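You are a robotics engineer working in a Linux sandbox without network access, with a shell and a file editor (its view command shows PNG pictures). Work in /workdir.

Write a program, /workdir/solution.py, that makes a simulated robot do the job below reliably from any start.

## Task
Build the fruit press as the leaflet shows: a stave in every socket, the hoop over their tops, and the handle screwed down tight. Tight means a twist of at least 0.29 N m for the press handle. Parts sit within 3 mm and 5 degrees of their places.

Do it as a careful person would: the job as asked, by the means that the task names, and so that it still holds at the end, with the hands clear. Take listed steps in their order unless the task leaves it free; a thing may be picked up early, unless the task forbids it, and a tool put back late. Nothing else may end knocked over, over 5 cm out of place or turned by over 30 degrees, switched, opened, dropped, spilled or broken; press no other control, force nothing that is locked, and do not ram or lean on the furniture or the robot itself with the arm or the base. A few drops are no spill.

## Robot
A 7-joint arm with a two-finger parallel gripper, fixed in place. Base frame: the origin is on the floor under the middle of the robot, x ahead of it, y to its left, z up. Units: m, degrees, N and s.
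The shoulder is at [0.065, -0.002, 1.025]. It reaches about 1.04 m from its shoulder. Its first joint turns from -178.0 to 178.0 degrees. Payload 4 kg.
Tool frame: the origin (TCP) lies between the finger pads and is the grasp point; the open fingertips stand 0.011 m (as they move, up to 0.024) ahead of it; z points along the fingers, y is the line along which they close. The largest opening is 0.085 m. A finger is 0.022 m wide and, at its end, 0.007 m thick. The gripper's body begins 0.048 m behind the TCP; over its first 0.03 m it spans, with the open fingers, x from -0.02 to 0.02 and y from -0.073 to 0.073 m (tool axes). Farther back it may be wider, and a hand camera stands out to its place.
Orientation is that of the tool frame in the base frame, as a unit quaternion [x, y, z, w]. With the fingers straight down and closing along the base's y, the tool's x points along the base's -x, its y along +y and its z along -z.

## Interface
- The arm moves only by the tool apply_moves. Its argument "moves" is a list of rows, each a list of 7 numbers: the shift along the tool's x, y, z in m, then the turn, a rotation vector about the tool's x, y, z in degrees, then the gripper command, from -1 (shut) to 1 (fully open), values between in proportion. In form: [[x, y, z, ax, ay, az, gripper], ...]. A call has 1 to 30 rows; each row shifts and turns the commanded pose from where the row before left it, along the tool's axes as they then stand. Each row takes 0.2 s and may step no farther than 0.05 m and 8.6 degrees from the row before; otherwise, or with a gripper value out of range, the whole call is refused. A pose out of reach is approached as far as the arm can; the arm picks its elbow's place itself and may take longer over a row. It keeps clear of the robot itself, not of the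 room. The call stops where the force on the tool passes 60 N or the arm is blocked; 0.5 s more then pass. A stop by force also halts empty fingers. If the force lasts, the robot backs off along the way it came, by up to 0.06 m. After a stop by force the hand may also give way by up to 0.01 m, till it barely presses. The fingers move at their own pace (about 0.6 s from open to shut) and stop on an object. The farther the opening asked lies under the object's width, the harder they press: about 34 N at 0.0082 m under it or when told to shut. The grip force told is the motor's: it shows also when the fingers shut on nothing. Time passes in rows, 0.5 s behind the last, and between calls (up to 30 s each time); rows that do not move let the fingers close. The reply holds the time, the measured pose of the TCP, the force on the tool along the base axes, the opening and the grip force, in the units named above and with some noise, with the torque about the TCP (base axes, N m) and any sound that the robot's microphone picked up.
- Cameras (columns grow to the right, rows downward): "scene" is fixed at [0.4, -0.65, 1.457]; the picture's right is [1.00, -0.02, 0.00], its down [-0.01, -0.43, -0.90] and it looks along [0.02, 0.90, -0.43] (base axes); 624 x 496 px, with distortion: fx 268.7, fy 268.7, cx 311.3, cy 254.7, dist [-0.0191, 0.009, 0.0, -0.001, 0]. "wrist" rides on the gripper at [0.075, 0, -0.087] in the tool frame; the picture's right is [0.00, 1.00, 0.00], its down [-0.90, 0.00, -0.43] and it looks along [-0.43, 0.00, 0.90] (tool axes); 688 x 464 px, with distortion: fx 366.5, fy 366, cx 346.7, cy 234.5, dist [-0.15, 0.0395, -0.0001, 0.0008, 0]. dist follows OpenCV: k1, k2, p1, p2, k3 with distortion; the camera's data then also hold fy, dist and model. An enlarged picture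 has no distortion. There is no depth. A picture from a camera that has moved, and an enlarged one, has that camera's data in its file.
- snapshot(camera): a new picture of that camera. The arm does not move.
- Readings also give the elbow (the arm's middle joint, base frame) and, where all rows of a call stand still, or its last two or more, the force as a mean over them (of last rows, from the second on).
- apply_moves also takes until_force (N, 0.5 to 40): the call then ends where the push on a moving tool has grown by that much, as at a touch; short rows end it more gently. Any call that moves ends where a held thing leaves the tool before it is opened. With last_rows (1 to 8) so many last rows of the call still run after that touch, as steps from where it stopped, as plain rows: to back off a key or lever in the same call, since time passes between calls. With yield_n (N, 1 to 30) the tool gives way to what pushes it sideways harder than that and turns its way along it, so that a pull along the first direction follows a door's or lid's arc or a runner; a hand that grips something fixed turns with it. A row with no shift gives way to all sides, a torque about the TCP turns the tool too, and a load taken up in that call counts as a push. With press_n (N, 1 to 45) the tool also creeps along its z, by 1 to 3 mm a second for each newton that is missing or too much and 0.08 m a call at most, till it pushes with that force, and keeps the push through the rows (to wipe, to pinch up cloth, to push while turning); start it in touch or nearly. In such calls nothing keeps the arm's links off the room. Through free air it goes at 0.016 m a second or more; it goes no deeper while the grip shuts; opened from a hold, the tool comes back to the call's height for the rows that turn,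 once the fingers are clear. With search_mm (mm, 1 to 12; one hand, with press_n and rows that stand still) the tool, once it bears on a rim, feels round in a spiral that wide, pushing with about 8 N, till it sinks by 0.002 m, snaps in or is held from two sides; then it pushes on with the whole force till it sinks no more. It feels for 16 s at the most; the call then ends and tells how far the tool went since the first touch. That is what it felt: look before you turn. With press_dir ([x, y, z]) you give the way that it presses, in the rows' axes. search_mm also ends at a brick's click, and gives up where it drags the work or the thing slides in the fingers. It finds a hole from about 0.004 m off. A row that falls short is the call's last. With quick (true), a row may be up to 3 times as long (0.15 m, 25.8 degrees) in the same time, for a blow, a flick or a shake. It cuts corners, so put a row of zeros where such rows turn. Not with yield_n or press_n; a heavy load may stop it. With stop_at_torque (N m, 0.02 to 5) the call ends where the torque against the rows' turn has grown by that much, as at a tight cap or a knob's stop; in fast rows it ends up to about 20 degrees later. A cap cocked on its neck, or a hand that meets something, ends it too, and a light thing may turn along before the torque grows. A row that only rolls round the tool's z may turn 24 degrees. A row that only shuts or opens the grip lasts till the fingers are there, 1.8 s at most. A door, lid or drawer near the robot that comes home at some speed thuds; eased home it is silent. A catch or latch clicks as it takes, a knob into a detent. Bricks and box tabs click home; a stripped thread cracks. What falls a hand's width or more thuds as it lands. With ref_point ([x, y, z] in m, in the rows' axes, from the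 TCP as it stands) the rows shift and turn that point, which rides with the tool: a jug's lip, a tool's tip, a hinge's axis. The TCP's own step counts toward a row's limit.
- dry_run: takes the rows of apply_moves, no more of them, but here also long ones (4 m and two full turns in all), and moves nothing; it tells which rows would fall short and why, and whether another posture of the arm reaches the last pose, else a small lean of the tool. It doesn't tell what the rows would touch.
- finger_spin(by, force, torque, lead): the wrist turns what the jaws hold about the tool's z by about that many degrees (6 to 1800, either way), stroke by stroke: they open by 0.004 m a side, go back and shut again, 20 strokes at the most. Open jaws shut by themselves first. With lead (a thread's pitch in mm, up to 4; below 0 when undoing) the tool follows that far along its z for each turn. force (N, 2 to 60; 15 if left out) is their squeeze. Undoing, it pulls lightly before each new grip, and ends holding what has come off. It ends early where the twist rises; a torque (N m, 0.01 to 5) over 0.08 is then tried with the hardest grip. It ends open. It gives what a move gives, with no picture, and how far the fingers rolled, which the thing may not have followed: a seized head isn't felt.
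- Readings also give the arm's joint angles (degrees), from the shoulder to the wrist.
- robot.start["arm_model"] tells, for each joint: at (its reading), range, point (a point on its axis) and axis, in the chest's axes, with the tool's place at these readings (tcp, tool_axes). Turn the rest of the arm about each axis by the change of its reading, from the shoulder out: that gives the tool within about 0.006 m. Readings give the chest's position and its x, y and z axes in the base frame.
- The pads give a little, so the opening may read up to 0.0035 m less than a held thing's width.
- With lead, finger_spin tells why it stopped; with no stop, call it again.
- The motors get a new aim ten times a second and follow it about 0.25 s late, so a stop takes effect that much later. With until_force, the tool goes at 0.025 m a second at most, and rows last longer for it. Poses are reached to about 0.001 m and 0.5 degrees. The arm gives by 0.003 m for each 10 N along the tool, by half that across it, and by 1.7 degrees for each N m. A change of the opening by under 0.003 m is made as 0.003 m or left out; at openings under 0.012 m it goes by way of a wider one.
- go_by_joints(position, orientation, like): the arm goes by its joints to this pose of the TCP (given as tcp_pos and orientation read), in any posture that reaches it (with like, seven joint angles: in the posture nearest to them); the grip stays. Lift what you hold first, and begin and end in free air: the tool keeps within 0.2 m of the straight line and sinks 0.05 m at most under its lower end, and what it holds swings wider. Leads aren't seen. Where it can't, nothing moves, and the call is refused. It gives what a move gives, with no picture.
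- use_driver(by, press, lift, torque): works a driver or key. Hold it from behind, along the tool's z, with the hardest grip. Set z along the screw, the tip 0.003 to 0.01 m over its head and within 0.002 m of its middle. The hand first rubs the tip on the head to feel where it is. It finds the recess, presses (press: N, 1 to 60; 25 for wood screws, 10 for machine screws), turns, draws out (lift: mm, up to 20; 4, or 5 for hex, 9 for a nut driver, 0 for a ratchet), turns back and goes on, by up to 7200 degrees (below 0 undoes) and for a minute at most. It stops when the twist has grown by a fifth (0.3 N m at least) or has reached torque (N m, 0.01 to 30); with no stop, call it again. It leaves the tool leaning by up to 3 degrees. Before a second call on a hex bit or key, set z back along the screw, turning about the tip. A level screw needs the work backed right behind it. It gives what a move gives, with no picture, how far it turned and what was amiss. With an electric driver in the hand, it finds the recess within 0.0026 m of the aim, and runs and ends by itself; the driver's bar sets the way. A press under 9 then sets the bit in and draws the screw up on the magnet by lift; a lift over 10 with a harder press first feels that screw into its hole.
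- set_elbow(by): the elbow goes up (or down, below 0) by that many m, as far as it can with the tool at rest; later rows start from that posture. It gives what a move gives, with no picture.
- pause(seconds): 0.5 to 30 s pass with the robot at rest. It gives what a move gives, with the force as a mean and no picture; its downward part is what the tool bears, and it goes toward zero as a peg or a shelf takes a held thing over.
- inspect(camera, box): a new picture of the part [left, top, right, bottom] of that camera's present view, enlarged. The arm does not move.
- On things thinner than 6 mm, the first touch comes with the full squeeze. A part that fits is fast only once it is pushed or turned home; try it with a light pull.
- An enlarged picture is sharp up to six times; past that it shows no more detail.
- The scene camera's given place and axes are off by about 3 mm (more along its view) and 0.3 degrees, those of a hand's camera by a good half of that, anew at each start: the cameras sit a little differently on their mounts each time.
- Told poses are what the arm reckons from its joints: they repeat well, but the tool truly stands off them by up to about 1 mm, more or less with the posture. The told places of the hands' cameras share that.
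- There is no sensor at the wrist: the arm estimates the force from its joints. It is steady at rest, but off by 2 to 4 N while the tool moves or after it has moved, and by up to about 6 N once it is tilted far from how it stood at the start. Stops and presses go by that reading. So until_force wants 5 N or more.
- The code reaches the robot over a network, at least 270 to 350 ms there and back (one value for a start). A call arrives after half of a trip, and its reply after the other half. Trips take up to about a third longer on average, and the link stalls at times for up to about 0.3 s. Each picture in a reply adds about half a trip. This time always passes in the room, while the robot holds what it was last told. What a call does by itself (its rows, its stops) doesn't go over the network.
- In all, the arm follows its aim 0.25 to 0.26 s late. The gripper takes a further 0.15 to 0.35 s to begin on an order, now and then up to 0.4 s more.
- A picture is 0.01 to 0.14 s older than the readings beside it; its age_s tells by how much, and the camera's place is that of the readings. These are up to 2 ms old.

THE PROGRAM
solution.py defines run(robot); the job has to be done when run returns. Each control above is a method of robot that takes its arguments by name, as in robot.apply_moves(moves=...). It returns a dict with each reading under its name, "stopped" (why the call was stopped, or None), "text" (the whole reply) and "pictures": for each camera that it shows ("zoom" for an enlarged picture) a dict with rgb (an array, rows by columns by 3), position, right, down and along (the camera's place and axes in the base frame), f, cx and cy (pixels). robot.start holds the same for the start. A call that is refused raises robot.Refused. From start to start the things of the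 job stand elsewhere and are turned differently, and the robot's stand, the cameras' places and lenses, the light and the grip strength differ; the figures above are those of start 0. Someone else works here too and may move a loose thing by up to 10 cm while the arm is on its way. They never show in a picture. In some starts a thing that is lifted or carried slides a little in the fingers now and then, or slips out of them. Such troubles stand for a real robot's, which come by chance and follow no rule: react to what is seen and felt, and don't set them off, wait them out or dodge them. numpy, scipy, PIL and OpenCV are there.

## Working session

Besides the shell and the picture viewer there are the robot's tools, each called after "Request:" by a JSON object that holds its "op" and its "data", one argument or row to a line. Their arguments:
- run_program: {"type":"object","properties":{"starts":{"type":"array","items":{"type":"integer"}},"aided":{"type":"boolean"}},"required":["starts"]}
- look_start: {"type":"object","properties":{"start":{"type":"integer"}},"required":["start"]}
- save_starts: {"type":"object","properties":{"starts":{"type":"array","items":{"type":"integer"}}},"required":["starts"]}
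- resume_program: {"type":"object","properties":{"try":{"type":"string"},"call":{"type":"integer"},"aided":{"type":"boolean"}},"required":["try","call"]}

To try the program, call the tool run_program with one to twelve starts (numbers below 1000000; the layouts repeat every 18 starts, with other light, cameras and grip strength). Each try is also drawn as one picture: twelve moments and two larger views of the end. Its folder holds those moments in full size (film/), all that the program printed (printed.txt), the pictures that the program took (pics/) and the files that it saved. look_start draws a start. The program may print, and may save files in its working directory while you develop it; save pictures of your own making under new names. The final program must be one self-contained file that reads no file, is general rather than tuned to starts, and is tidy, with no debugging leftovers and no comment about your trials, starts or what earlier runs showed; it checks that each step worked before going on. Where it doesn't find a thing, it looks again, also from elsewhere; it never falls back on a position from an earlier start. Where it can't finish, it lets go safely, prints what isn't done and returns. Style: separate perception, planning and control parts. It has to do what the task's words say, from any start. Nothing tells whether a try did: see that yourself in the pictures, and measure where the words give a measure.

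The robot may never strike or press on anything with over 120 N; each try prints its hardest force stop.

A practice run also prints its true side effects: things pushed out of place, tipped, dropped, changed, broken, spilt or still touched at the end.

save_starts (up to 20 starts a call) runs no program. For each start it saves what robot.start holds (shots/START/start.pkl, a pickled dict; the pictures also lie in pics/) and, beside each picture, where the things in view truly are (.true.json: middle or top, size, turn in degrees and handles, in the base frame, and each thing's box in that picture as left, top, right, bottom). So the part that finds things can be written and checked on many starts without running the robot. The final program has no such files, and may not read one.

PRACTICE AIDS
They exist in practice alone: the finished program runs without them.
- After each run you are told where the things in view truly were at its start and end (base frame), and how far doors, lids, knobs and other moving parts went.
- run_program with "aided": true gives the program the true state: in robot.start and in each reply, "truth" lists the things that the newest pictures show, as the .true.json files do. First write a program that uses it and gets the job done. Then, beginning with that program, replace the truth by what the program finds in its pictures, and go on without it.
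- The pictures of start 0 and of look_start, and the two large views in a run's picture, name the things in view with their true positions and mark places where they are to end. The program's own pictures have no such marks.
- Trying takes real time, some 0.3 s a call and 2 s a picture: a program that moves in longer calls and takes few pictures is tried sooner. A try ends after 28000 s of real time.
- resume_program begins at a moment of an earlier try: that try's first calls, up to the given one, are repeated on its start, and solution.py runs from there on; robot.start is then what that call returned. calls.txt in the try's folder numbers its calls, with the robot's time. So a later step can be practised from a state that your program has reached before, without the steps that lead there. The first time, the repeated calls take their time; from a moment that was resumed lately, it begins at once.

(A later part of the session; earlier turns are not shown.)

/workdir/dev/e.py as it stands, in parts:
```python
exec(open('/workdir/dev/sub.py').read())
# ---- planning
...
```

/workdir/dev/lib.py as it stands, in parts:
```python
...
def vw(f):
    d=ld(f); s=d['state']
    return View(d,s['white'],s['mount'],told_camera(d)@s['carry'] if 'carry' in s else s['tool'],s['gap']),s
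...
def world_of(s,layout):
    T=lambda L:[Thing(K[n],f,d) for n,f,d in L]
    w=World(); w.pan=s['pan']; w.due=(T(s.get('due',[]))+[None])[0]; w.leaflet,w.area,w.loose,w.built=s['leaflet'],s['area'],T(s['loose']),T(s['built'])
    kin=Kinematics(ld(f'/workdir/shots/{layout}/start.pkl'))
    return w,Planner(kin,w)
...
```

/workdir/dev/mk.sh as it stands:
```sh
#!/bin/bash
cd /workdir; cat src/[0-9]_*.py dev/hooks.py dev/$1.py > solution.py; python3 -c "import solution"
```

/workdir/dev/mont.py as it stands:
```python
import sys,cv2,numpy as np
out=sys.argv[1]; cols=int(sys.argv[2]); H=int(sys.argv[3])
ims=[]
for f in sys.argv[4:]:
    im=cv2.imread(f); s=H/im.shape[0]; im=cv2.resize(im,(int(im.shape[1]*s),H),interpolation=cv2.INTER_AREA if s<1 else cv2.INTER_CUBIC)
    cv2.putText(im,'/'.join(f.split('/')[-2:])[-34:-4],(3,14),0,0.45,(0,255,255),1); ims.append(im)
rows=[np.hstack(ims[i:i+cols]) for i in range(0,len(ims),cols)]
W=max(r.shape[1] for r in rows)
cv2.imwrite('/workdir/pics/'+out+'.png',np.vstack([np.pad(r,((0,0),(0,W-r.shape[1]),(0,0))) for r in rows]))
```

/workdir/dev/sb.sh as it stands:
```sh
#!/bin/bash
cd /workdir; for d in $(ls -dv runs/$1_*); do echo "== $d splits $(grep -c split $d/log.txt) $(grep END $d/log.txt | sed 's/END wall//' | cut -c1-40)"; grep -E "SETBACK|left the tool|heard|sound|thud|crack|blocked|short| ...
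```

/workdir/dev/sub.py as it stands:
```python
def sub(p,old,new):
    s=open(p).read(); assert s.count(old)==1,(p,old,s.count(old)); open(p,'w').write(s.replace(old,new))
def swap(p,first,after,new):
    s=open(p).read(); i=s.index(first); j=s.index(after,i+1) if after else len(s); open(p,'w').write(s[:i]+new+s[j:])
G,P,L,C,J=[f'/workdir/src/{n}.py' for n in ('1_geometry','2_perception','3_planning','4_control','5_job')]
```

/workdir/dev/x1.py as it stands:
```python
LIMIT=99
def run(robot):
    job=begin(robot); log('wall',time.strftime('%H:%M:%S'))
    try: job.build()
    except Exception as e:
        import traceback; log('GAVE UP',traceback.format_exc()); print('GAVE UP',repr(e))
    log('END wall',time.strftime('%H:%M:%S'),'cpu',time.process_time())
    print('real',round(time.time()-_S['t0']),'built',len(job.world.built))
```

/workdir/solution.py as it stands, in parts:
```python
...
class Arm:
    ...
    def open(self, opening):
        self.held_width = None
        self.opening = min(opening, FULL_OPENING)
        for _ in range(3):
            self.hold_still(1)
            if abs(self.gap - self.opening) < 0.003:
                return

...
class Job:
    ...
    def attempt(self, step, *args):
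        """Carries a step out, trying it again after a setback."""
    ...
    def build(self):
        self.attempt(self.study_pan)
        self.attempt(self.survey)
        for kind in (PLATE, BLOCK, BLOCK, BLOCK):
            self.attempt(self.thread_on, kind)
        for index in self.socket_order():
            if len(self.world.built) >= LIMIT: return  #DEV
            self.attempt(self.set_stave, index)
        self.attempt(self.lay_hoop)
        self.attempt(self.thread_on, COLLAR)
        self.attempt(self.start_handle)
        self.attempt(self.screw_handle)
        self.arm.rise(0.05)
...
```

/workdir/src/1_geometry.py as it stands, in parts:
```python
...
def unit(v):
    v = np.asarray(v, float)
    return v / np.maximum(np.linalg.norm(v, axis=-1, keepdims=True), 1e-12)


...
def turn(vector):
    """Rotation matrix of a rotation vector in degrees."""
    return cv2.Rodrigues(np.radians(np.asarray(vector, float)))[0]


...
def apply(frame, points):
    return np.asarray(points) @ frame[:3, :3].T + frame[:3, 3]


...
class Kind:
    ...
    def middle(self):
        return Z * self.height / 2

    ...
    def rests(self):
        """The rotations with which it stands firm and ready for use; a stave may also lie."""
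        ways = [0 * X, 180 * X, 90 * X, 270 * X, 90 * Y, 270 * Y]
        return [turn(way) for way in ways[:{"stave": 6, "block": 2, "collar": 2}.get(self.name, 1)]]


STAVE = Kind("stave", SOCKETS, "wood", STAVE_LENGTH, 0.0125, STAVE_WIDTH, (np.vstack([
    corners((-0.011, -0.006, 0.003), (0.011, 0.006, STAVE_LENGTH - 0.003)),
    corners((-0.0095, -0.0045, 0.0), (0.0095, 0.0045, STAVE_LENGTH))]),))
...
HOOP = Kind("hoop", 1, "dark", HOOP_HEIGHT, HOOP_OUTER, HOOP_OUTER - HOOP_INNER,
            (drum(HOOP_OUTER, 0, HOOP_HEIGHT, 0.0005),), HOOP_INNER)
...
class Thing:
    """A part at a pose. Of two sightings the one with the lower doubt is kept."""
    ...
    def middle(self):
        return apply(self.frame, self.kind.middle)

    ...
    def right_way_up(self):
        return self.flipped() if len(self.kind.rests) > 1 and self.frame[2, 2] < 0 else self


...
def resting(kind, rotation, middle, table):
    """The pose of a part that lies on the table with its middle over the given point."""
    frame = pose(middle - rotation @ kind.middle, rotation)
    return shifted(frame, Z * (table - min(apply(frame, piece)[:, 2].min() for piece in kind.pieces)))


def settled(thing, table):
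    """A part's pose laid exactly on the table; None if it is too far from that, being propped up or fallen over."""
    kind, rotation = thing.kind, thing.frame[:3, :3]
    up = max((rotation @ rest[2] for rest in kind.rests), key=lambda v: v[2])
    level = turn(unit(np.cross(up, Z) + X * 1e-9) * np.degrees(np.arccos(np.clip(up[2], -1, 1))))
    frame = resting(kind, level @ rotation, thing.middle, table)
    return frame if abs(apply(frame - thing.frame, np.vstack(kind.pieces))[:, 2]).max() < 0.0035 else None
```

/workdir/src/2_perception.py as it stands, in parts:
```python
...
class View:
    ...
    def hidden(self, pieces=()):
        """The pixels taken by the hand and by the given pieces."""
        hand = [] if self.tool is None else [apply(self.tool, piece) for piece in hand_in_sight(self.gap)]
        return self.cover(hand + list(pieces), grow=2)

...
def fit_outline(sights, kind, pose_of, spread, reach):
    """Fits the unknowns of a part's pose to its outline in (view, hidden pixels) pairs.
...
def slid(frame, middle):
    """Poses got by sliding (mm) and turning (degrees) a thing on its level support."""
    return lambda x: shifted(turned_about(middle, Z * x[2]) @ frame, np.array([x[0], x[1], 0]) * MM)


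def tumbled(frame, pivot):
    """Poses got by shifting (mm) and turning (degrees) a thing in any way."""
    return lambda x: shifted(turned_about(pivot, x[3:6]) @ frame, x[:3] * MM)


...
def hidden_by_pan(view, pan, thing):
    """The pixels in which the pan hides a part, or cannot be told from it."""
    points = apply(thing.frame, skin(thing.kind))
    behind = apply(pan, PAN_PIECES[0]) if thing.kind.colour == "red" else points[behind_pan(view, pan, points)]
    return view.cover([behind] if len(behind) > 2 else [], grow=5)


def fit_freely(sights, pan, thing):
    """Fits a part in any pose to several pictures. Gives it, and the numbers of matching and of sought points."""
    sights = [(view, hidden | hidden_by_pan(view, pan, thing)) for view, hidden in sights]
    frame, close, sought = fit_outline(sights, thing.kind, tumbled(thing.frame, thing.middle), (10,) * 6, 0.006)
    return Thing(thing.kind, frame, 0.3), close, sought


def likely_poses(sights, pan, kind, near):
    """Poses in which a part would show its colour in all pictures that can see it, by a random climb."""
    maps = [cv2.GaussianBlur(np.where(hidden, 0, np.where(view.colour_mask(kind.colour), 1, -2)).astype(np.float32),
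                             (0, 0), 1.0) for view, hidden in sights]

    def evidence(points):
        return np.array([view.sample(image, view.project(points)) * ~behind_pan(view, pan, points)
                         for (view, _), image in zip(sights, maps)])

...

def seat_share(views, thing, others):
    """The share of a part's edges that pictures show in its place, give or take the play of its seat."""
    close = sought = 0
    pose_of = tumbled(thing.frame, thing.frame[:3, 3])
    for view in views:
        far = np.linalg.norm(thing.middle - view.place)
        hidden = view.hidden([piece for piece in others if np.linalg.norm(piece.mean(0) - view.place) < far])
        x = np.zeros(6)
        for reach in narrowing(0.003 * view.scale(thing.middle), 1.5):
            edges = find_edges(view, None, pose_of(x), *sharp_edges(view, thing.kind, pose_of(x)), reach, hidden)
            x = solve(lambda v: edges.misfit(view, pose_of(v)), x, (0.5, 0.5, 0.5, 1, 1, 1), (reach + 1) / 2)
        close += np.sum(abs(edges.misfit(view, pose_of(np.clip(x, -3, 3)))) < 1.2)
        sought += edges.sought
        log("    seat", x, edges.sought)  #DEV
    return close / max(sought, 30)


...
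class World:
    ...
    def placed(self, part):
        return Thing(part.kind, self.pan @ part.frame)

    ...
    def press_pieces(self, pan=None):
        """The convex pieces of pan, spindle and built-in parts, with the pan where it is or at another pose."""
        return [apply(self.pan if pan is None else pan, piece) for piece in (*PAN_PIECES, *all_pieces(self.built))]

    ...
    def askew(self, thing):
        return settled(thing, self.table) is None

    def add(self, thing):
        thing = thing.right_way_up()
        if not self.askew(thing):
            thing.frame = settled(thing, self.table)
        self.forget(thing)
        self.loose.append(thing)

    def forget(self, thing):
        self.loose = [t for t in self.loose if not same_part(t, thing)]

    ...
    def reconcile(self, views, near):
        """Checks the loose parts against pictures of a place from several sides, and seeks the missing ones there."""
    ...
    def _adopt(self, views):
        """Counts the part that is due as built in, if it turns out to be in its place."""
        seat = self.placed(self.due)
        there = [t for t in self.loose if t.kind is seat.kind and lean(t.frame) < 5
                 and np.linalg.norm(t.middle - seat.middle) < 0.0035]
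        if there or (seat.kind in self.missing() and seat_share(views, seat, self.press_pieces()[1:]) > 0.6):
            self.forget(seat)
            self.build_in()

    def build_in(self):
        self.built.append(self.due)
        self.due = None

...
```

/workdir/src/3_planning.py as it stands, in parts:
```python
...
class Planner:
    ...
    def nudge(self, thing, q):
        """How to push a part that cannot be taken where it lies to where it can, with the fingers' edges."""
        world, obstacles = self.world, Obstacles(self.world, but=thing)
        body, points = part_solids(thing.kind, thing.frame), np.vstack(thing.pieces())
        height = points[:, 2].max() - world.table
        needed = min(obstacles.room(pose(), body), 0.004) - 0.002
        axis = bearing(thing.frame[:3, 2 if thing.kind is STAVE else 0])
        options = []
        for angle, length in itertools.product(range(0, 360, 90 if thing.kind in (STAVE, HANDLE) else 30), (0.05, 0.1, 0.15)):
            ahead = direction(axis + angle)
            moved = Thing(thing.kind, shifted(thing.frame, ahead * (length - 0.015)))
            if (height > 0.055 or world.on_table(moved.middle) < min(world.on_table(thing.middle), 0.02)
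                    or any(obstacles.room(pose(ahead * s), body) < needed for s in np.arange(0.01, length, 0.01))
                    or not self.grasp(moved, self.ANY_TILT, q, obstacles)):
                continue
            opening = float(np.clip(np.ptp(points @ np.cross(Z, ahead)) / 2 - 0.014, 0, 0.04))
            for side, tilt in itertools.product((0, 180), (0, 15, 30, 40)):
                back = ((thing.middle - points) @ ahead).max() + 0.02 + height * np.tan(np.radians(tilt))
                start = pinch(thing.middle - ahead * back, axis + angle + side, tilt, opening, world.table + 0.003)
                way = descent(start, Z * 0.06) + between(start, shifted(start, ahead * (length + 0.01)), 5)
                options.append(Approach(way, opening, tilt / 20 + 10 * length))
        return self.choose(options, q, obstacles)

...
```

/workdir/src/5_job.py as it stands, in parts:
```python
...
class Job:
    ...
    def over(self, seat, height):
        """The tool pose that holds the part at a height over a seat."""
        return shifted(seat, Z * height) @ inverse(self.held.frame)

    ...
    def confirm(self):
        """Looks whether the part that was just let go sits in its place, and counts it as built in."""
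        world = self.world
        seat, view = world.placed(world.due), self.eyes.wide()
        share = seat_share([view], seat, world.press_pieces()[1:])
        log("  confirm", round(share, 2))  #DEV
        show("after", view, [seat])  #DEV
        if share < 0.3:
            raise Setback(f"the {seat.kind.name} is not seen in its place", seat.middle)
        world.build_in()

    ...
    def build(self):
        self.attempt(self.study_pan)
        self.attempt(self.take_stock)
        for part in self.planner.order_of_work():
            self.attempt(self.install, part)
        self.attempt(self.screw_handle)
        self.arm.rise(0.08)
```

View /workdir/pics/m.png

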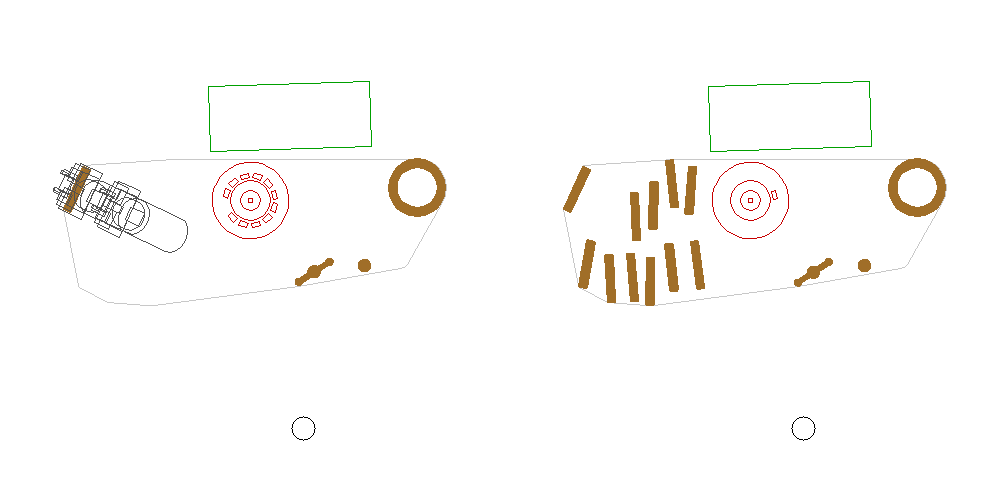

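```bash
cd /workdir && cat > dev/ed.py <<'EOF'
exec(open('/workdir/dev/sub.py').read())
sub(L,'itertools.product((0, 180), (0, 15, 30, 40))','itertools.product((0, 180), (0, 15, 30, 40, 50, 60))')
sub(J,'''            self.attempt(self.install, part)
''','''            if len(self.world.built) >= LIMIT: return  #DEV
            self.attempt(self.install, part)
''')
EOF
python3 dev/ed.py; sed 's/LIMIT=99/LIMIT=5/' dev/x1.py > dev/x5.py; dev/mk.sh x5; python3 -m pyflakes solution.py 2>/dev/null | head; python3 - <<'EOF'
import ast,builtins,sys
src=open('/workdir/solution.py').read(); t=ast.parse(src)
sys.path.insert(0,'/workdir'); import solution
bound={n.id for n in ast.walk(t) if isinstance(n,ast.Name) and isinstance(n.ctx,ast.Store)}|{a.arg for n in ast.walk(t) if isinstance(n,ast.arguments) for a in n.args+n.kwonlyargs+[x for x in (n.vararg,n.kwarg) if x]}|{n.name for n in ast.walk(t) if isinstance(n,(ast.FunctionDef,ast.ClassDef,ast.ExceptHandler))}
print({n.id for n in ast.walk(t) if isinstance(n,ast.Name)}-bound-set(dir(solution))-set(dir(builtins)))
defs=bound|{n.attr for n in ast.walk(t) if isinstance(n,ast.Attribute) and isinstance(n.ctx,ast.Store)}
print({n.attr for n in ast.walk(t) if isinstance(n,ast.Attribute) and ast.unparse(n.value).split('.')[-1] in ('self','world','arm','planner','kin','eyes','view','obstacles','plan')}-defs)
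EOF
```

```text
{'traceback'}
set()
```

Request:
{"op": "run_program", "data": {
  "starts": [1,2]
}}

```text
start 1: the program ran to its end; ended at 302 s after 131 calls; force stops 0; side effects: none; picture: runs/022_start1/film.png
truly, at the start (base frame, m): fruit press pan middle [0.525, 0.324, 0.843], turned -47.0 degrees; pressing plate middle [0.704, 0.23, 0.755], turned -53.0 degrees; pressing block middle [0.623, 0.079, 0.758], turned 71.0 degrees; pressing block middle [0.602, 0.171, 0.758], turned 115.0 degrees; pressing block middle [0.763, -0.1, 0.758], turned 70.0 degrees; thrust collar middle [0.564, 0.026, 0.746], turned -23.0 degrees; oak stave middle [0.306, 0.345, 0.746], turned -45.0 degrees; oak stave middle [0.293, 0.407, 0.746], turned -31.0 degrees; oak stave middle [0.243, 0.449, 0.746], turned -54.0 degrees; oak stave middle [0.186, 0.475, 0.746], turned -48.0 degrees; oak stave middle [0.153, 0.511, 0.746], turned -45.0 degrees; oak stave middle [0.134, 0.66, 0.746], turned -40.0 degrees; oak stave middle [0.458, 0.501, 0.746], turned -61.0 degrees; oak stave middle [0.408, 0.539, 0.746], turned -38.0 degrees; oak stave middle [0.369, 0.571, 0.746], turned -44.0 degrees; oak stave middle [0.364, 0.647, 0.746], turned -40.0 degrees
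truly, at the end (base frame, m): fruit press pan middle [0.525, 0.324, 0.843], turned -47.0 degrees; pressing plate middle [0.534, 0.332, 0.795], turned -67.0 degrees; pressing block middle [0.534, 0.332, 0.828], turned 96.0 degrees; pressing block middle [0.535, 0.332, 0.864], turned 76.0 degrees; pressing block middle [0.535, 0.332, 0.9], turned 96.0 degrees; thrust collar middle [0.564, 0.026, 0.746], turned -23.0 degrees; oak stave middle [0.306, 0.345, 0.746], turned -45.0 degrees; oak stave middle [0.293, 0.407, 0.746], turned -31.0 degrees; oak stave middle [0.243, 0.449, 0.746], turned -54.0 degrees; oak stave middle [0.186, 0.475, 0.746], turned -48.0 degrees; oak stave middle [0.153, 0.511, 0.746], turned -45.0 degrees; oak stave middle [0.134, 0.66, 0.746], turned -40.0 degrees; oak stave middle [0.588, 0.298, 0.843], turned 58.0 degrees; oak stave middle [0.408, 0.539, 0.746], turned -38.0 degrees; oak stave middle [0.369, 0.571, 0.746], turned -44.0 degrees; oak stave middle [0.364, 0.647, 0.746], turned -40.0 degrees
real 411 built 5

start 2: the program ran to its end; ended at 366 s after 164 calls; force stops 0; side effects: none; picture: runs/022_start2/film.png
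truly, at the start (base frame, m): fruit press pan middle [0.581, 0.014, 0.843], turned -88.0 degrees; pressing plate middle [0.495, -0.181, 0.755], turned 37.0 degrees; pressing block middle [0.505, -0.378, 0.758], turned 158.0 degrees; pressing block middle [0.398, -0.355, 0.758], turned -87.0 degrees; pressing block middle [0.365, -0.242, 0.758], turned -136.0 degrees; thrust collar middle [0.467, -0.286, 0.746], turned -100.0 degrees; oak stave middle [0.424, 0.181, 0.746], turned -86.0 degrees; oak stave middle [0.439, 0.235, 0.746], turned -82.0 degrees; oak stave middle [0.404, 0.301, 0.746], turned -90.0 degrees; oak stave middle [0.448, 0.354, 0.746], turned -93.0 degrees; oak stave middle [0.435, 0.402, 0.746], turned -95.0 degrees; oak stave middle [0.523, 0.523, 0.746], turned -100.0 degrees; oak stave middle [0.612, 0.167, 0.746], turned -89.0 degrees; oak stave middle [0.582, 0.228, 0.746], turned -83.0 degrees; oak stave middle [0.582, 0.276, 0.746], turned -92.0 degrees; oak stave middle [0.653, 0.326, 0.746], turned -84.0 degrees
truly, at the end (base frame, m): fruit press pan middle [0.581, 0.014, 0.843], turned -88.0 degrees; pressing plate middle [0.592, 0.014, 0.795], turned 71.0 degrees; pressing block middle [0.592, 0.014, 0.864], turned -161.0 degrees; pressing block middle [0.592, 0.014, 0.9], turned -48.0 degrees; pressing block middle [0.592, 0.015, 0.828], turned -122.0 degrees; thrust collar middle [0.467, -0.286, 0.746], turned -100.0 degrees; oak stave middle [0.424, 0.181, 0.746], turned -86.0 degrees; oak stave middle [0.439, 0.235, 0.746], turned -82.0 degrees; oak stave middle [0.404, 0.301, 0.746], turned -90.0 degrees; oak stave middle [0.448, 0.354, 0.746], turned -93.0 degrees; oak stave middle [0.435, 0.402, 0.746], turned -95.0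 degrees; oak stave middle [0.523, 0.523, 0.746], turned -100.0 degrees; oak stave middle [0.612, 0.167, 0.746], turned -89.0 degrees; oak stave middle [0.612, -0.047, 0.842], turned 17.0 degrees; oak stave middle [0.582, 0.276, 0.746], turned -92.0 degrees; oak stave middle [0.653, 0.326, 0.746], turned -84.0 degrees
real 503 built 5
```

```bash
cd /workdir; dev/sb.sh 022; for s in 1 2; do grep -E "confirm|seat|examine|missing|check|hunt|stray|seen" runs/022_start$s/log.txt | cut -c1-140; done; cd runs; python3 ../dev/mont.py m 4 300 022_start1/*after.jpg $(ls 022_start2/*after.jpg | sed -n '1p;4p;5p')
```

```text
== runs/022_start1 splits 1 [130 302s]  19:53:03 cpu 11.102665208
== runs/022_start2 splits 1 [163 365s]  19:54:36 cpu 14.970833603
1 [37 73s]    ! apply_moves stopped in row 2: the held thing left the tool; the commanded pose is now the measured one
1 [37 73s] the part slipped out of the fingers
[34 71s]   seen [ 0.11 -0.16  0.  ] -0.0 0.98 0.7858332547688633
[53 123s]     seat [ 0.5   0.22  0.13  0.07 -0.35  0.06] 184
[53 123s]   confirm 0.78
[56 129s]   seen [-0.27  0.15  0.  ] -0.0 0.87 0.8936305732484077
[69 164s]     seat [-0.   -0.02  0.18 -0.18  0.16  0.01] 103
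[69 164s]   confirm 0.83
[72 169s]   seen [0.3  0.75 0.  ] -0.0 1.0 0.9170496581100773
[84 203s]     seat [ 0.22 -0.26  0.2   0.24  1.21 -0.01] 179
[84 203s]   confirm 0.56
[88 212s]   seen [-0.15  0.16  0.  ] 0.0 0.9 0.8583100408514298
[100 239s]     seat [ 0.44 -0.27  0.04  0.22  0.13  0.02] 189
[100 239s]   confirm 0.51
[104 247s]   seen [0.11 0.99 0.  ] -0.1 0.95 0.9908481778068312
[118 278s]   seen [-0.12 -2.27  0.  ] 0.4 1.0 0.8796680497925311
[130 302s]     seat [-0.05  0.02  0.12 -0.02 -0.25 -0.18] 93
[130 302s]   confirm 0.86
[34 67s]   seen [ 0.26 -0.39  0.  ] 0.0 0.96 0.7814507494646681
[39 78s] examine [ 494. -180.  770.] ['plate']
[49 105s]   check handle [384. -19. 752.] [ 1.  -3.   3.8] True [66 56 63 64  2] [72 63 63 68  5]
[49 105s]   check plate [ 493. -177.  755.] [ 0.2 -0.6  1.7] True [ 93  92  91  88 130] [ 93  92  91  92 130]
[49 105s]   missing []
[52 113s]   seen [0.48 0.67 0.  ] 0.0 0.96 0.7903389729180367
[65 136s]   seen [-0.23 -1.69  0.  ] -0.0 0.93 0.7822201317027281
[85 182s]     seat [-0.07  0.56  0.17  0.23  0.22  0.01] 182
[85 182s]   confirm 0.75
[88 188s]   seen [1.01 0.29 0.  ] -0.0 0.86 0.9015067582539331
[102 229s]     seat [ 0.01  0.65  0.38 -0.57 -0.02 -0.02] 99
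[102 229s]   confirm 0.87
[105 234s]   seen [0.69 0.63 0.  ] -0.0 1.0 0.9109120905020033
[117 265s]     seat [-0.08  0.03  0.1  -1.22  0.   -0.01] 182
[117 265s]   confirm 0.54
[120 270s]   seen [0.71 0.68 0.  ] 0.0 0.96 0.8447964708241428
[132 298s]     seat [ 0.01 -0.37  0.04  0.52  0.4   0.01] 173
[132 298s]   confirm 0.56
[136 309s]   seen [ 0.81 -0.53  0.  ] -0.0 0.92 0.9858955025281646
[151 344s]   seen [-1.09  0.43  0.  ] 0.8 1.0 0.8794749403341289
[163 365s]     seat [-0.01  0.07  0.12  0.08  0.05 -0.11] 92
[163 365s]   confirm 0.87
```

View /workdir/pics/m.png

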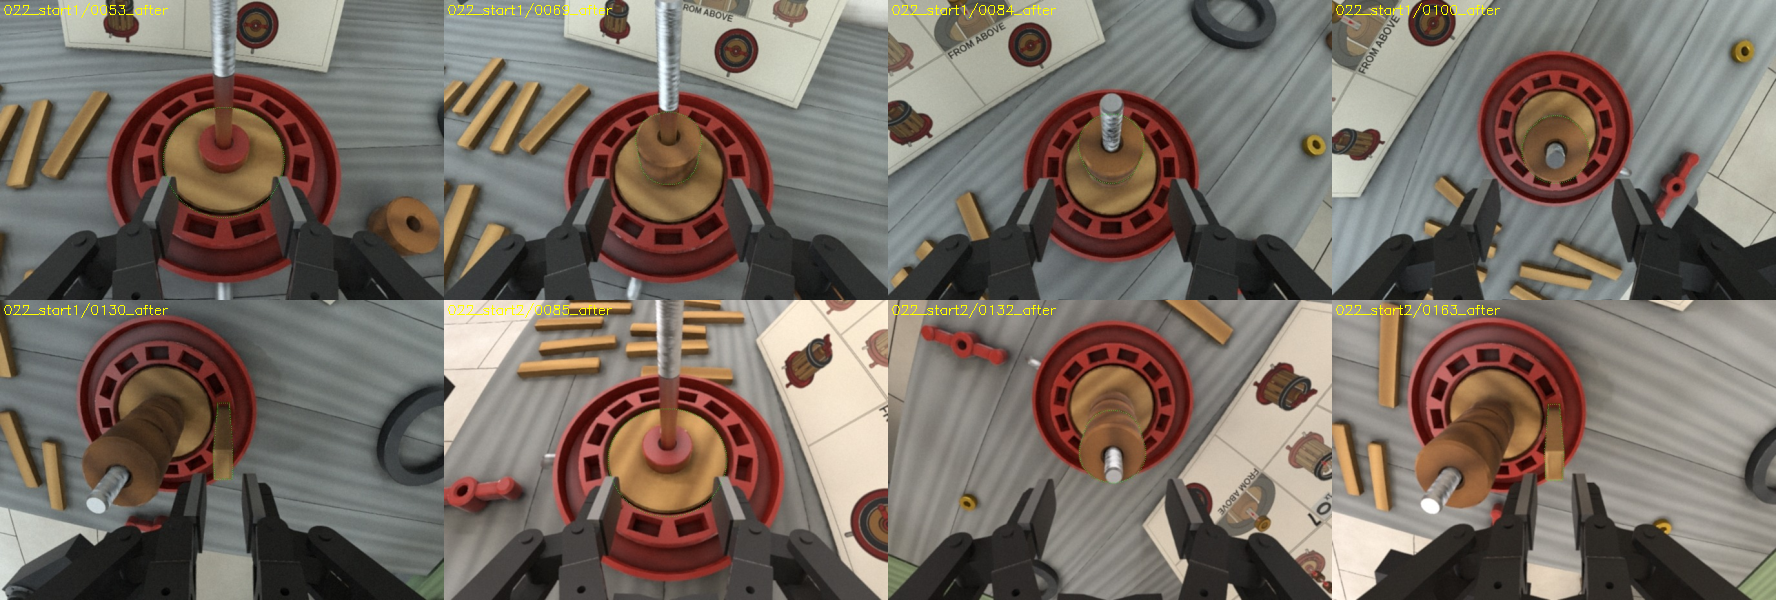

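```bash
cd /workdir && cat > dev/ed.py <<'EOF'
exec(open('/workdir/dev/sub.py').read())
swap(G,'def settled',None,'''def settled(thing, table):
    """A part's pose if it settled on the table, on the nearest of its rests."""
    kind, rotation = thing.kind, thing.frame[:3, :3]
    up = max((rotation @ rest[2] for rest in kind.rests), key=lambda v: v[2])
    level = turn(unit(np.cross(up, Z) + X * 1e-9) * np.degrees(np.arccos(np.clip(up[2], -1, 1))))
    return resting(kind, level @ rotation, thing.middle, table)


def askew(thing, table):
    """Whether a part is propped up on something or has fallen over."""
    return abs(apply(settled(thing, table) - thing.frame, np.vstack(thing.kind.pieces))[:, 2]).max() > 0.007


''')
swap(P,'def fit_freely','def likely_poses','''def fit_freely(sights, pan, thing):
    """Fits a part in any pose to several pictures. Gives it, and the numbers of matching and of sought points."""
    sights = [(view, hidden | hidden_by_pan(view, pan, thing)) for view, hidden in sights]
    fit = fit_outline(sights, thing.kind, tumbled(thing.frame, thing.middle), (10,) * 6, 0.006)
    free = Thing(thing.kind, fit[0])
    if free.middle[2] < pan[2, 3] + 0.07:
        level = fit_outline(sights, thing.kind, slid(settled(free, pan[2, 3]), free.middle), (10,) * 3, 0.003)
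        if not askew(free, pan[2, 3]) or level[1].sum() > 0.92 * fit[1].sum():
            fit = level[0], np.maximum(level[1], fit[1]), np.maximum(level[2], fit[2])
    return Thing(thing.kind, fit[0], 0.3), *fit[1:]


''')
sub(P,'''        return settled(thing, self.table) is None

    def add(self, thing):
        thing = thing.right_way_up()
        if not self.askew(thing):
            thing.frame = settled(thing, self.table)
        self.forget(thing)
        self.loose.append(thing)
''','''        return askew(thing, self.table)

    def add(self, thing):
        self.forget(thing)
        self.loose.append(thing.right_way_up())
''')
sub(P,'def seat_share(views, thing, others):','def seat_share(views, thing, spindle, others):')
sub(P,'''        hidden = view.hidden([piece for piece in others if np.linalg.norm(piece.mean(0) - view.place) < far])
''','''        hidden = view.hidden([spindle] + [piece for piece in others if np.linalg.norm(piece.mean(0) - view.place) < far])
''')
sub(P,'seat_share(views, seat, self.press_pieces()[1:]) > 0.6','self.due_share(views) > 0.6')
sub(P,'''    def build_in(self):''','''    def due_share(self, views):
        _, spindle, *others = self.press_pieces()
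        return seat_share(views, self.placed(self.due), spindle, others)

    def build_in(self):''')
sub(J,'share = seat_share([view], seat, world.press_pieces()[1:])','share = world.due_share([view])')
EOF
python3 dev/ed.py; dev/mk.sh x1; cat > dev/t.py <<'EOF'
exec(open('/workdir/dev/lib.py').read())
fs=[f.replace('_look.jpg','.pkl') for f in sorted(glob.glob('/workdir/runs/022_start2/004*_look.jpg'))]
V=[vw(f) for f in fs]; w,pl=world_of(V[-1][1],2); views=[v for v,_ in V]
t=time.time(); w.reconcile(views,np.array([.494,-.18,.77])); print(time.time()-t,[(t.kind.name,w.askew(t)) for t in w.loose if t.kind is not STAVE])
old=list(w.loose); w.loose=[t for t in w.loose if t.kind in (STAVE,HOOP)]
t=time.time(); w.reconcile(views,np.array([.494,-.18,.77])); print(time.time()-t)
for L in (old,w.loose): print([(t.kind.name,(t.middle*1000).round().tolist(),bool(w.askew(t))) for t in L if t.kind is not STAVE])
EOF
python3 dev/t.py | cut -c1-400
```

```text
0.482344388961792 [('hoop', np.False_), ('block', np.False_), ('handle', np.False_), ('block', np.False_), ('block', np.False_), ('plate', np.False_), ('collar', np.False_)]
  hunt plate 1704 [2.6  2.53 2.49 2.15 2.11] [ 477. -197.  775.]
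  stray [ 492.9 -177.6  739.9] yaw 102.8 lean 0.0 [ 93  92  91  87 130] [ 93  92  92  92 130]
  hunt block 1008 [4.83 4.81 4.77 4.76 4.76] [ 398. -354.  763.]
  stray [ 397.7 -355.3  775.9] yaw 76.3 lean 180.0 [51 48 49 51 70] [54 48 50 54 73]
  hunt block 715 [4.28 4.27 4.25 4.24 4.23] [ 366. -244.  765.]
  stray [ 363.8 -242.6  775.9] yaw -64.8 lean 180.0 [50 49 52 28 67] [53 50 54 29 73]
  hunt block 446 [2.97 2.96 2.94 2.94 2.94] [ 503. -376.  763.]
  stray [ 504.8 -378.1  775.9] yaw 98.4 lean 180.0 [51 48 47  0  0] [53 48 47  0  0]
  hunt collar 48 [4.53 4.49 4.49 4.48 4.46] [ 466. -285.  749.]
  stray [ 466.6 -286.6  739.9] yaw -26.7 lean 0.0 [30 28 28 31 34] [30 28 28 31 34]
  hunt handle 223 [2.22 2.21 2.2  2.12 2.1 ] [383. -22. 757.]
  stray [384.7 -21.5 739.9] yaw 11.1 lean 0.0 [66 57 63 64  7] [72 65 63 68  7]
7.147548198699951
[('hoop', [646.0, -438.0, 750.0], False), ('block', [505.0, -378.0, 758.0], False), ('handle', [385.0, -21.0, 752.0], False), ('block', [398.0, -355.0, 758.0], False), ('block', [364.0, -243.0, 758.0], False), ('plate', [493.0, -178.0, 755.0], False), ('collar', [467.0, -287.0, 746.0], False)]
[('hoop', [646.0, -438.0, 750.0], False), ('plate', [493.0, -178.0, 755.0], False), ('block', [398.0, -355.0, 758.0], False), ('block', [364.0, -243.0, 758.0], False), ('block', [505.0, -378.0, 758.0], False), ('collar', [467.0, -287.0, 746.0], False), ('handle', [385.0, -21.0, 752.0], False)]
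```

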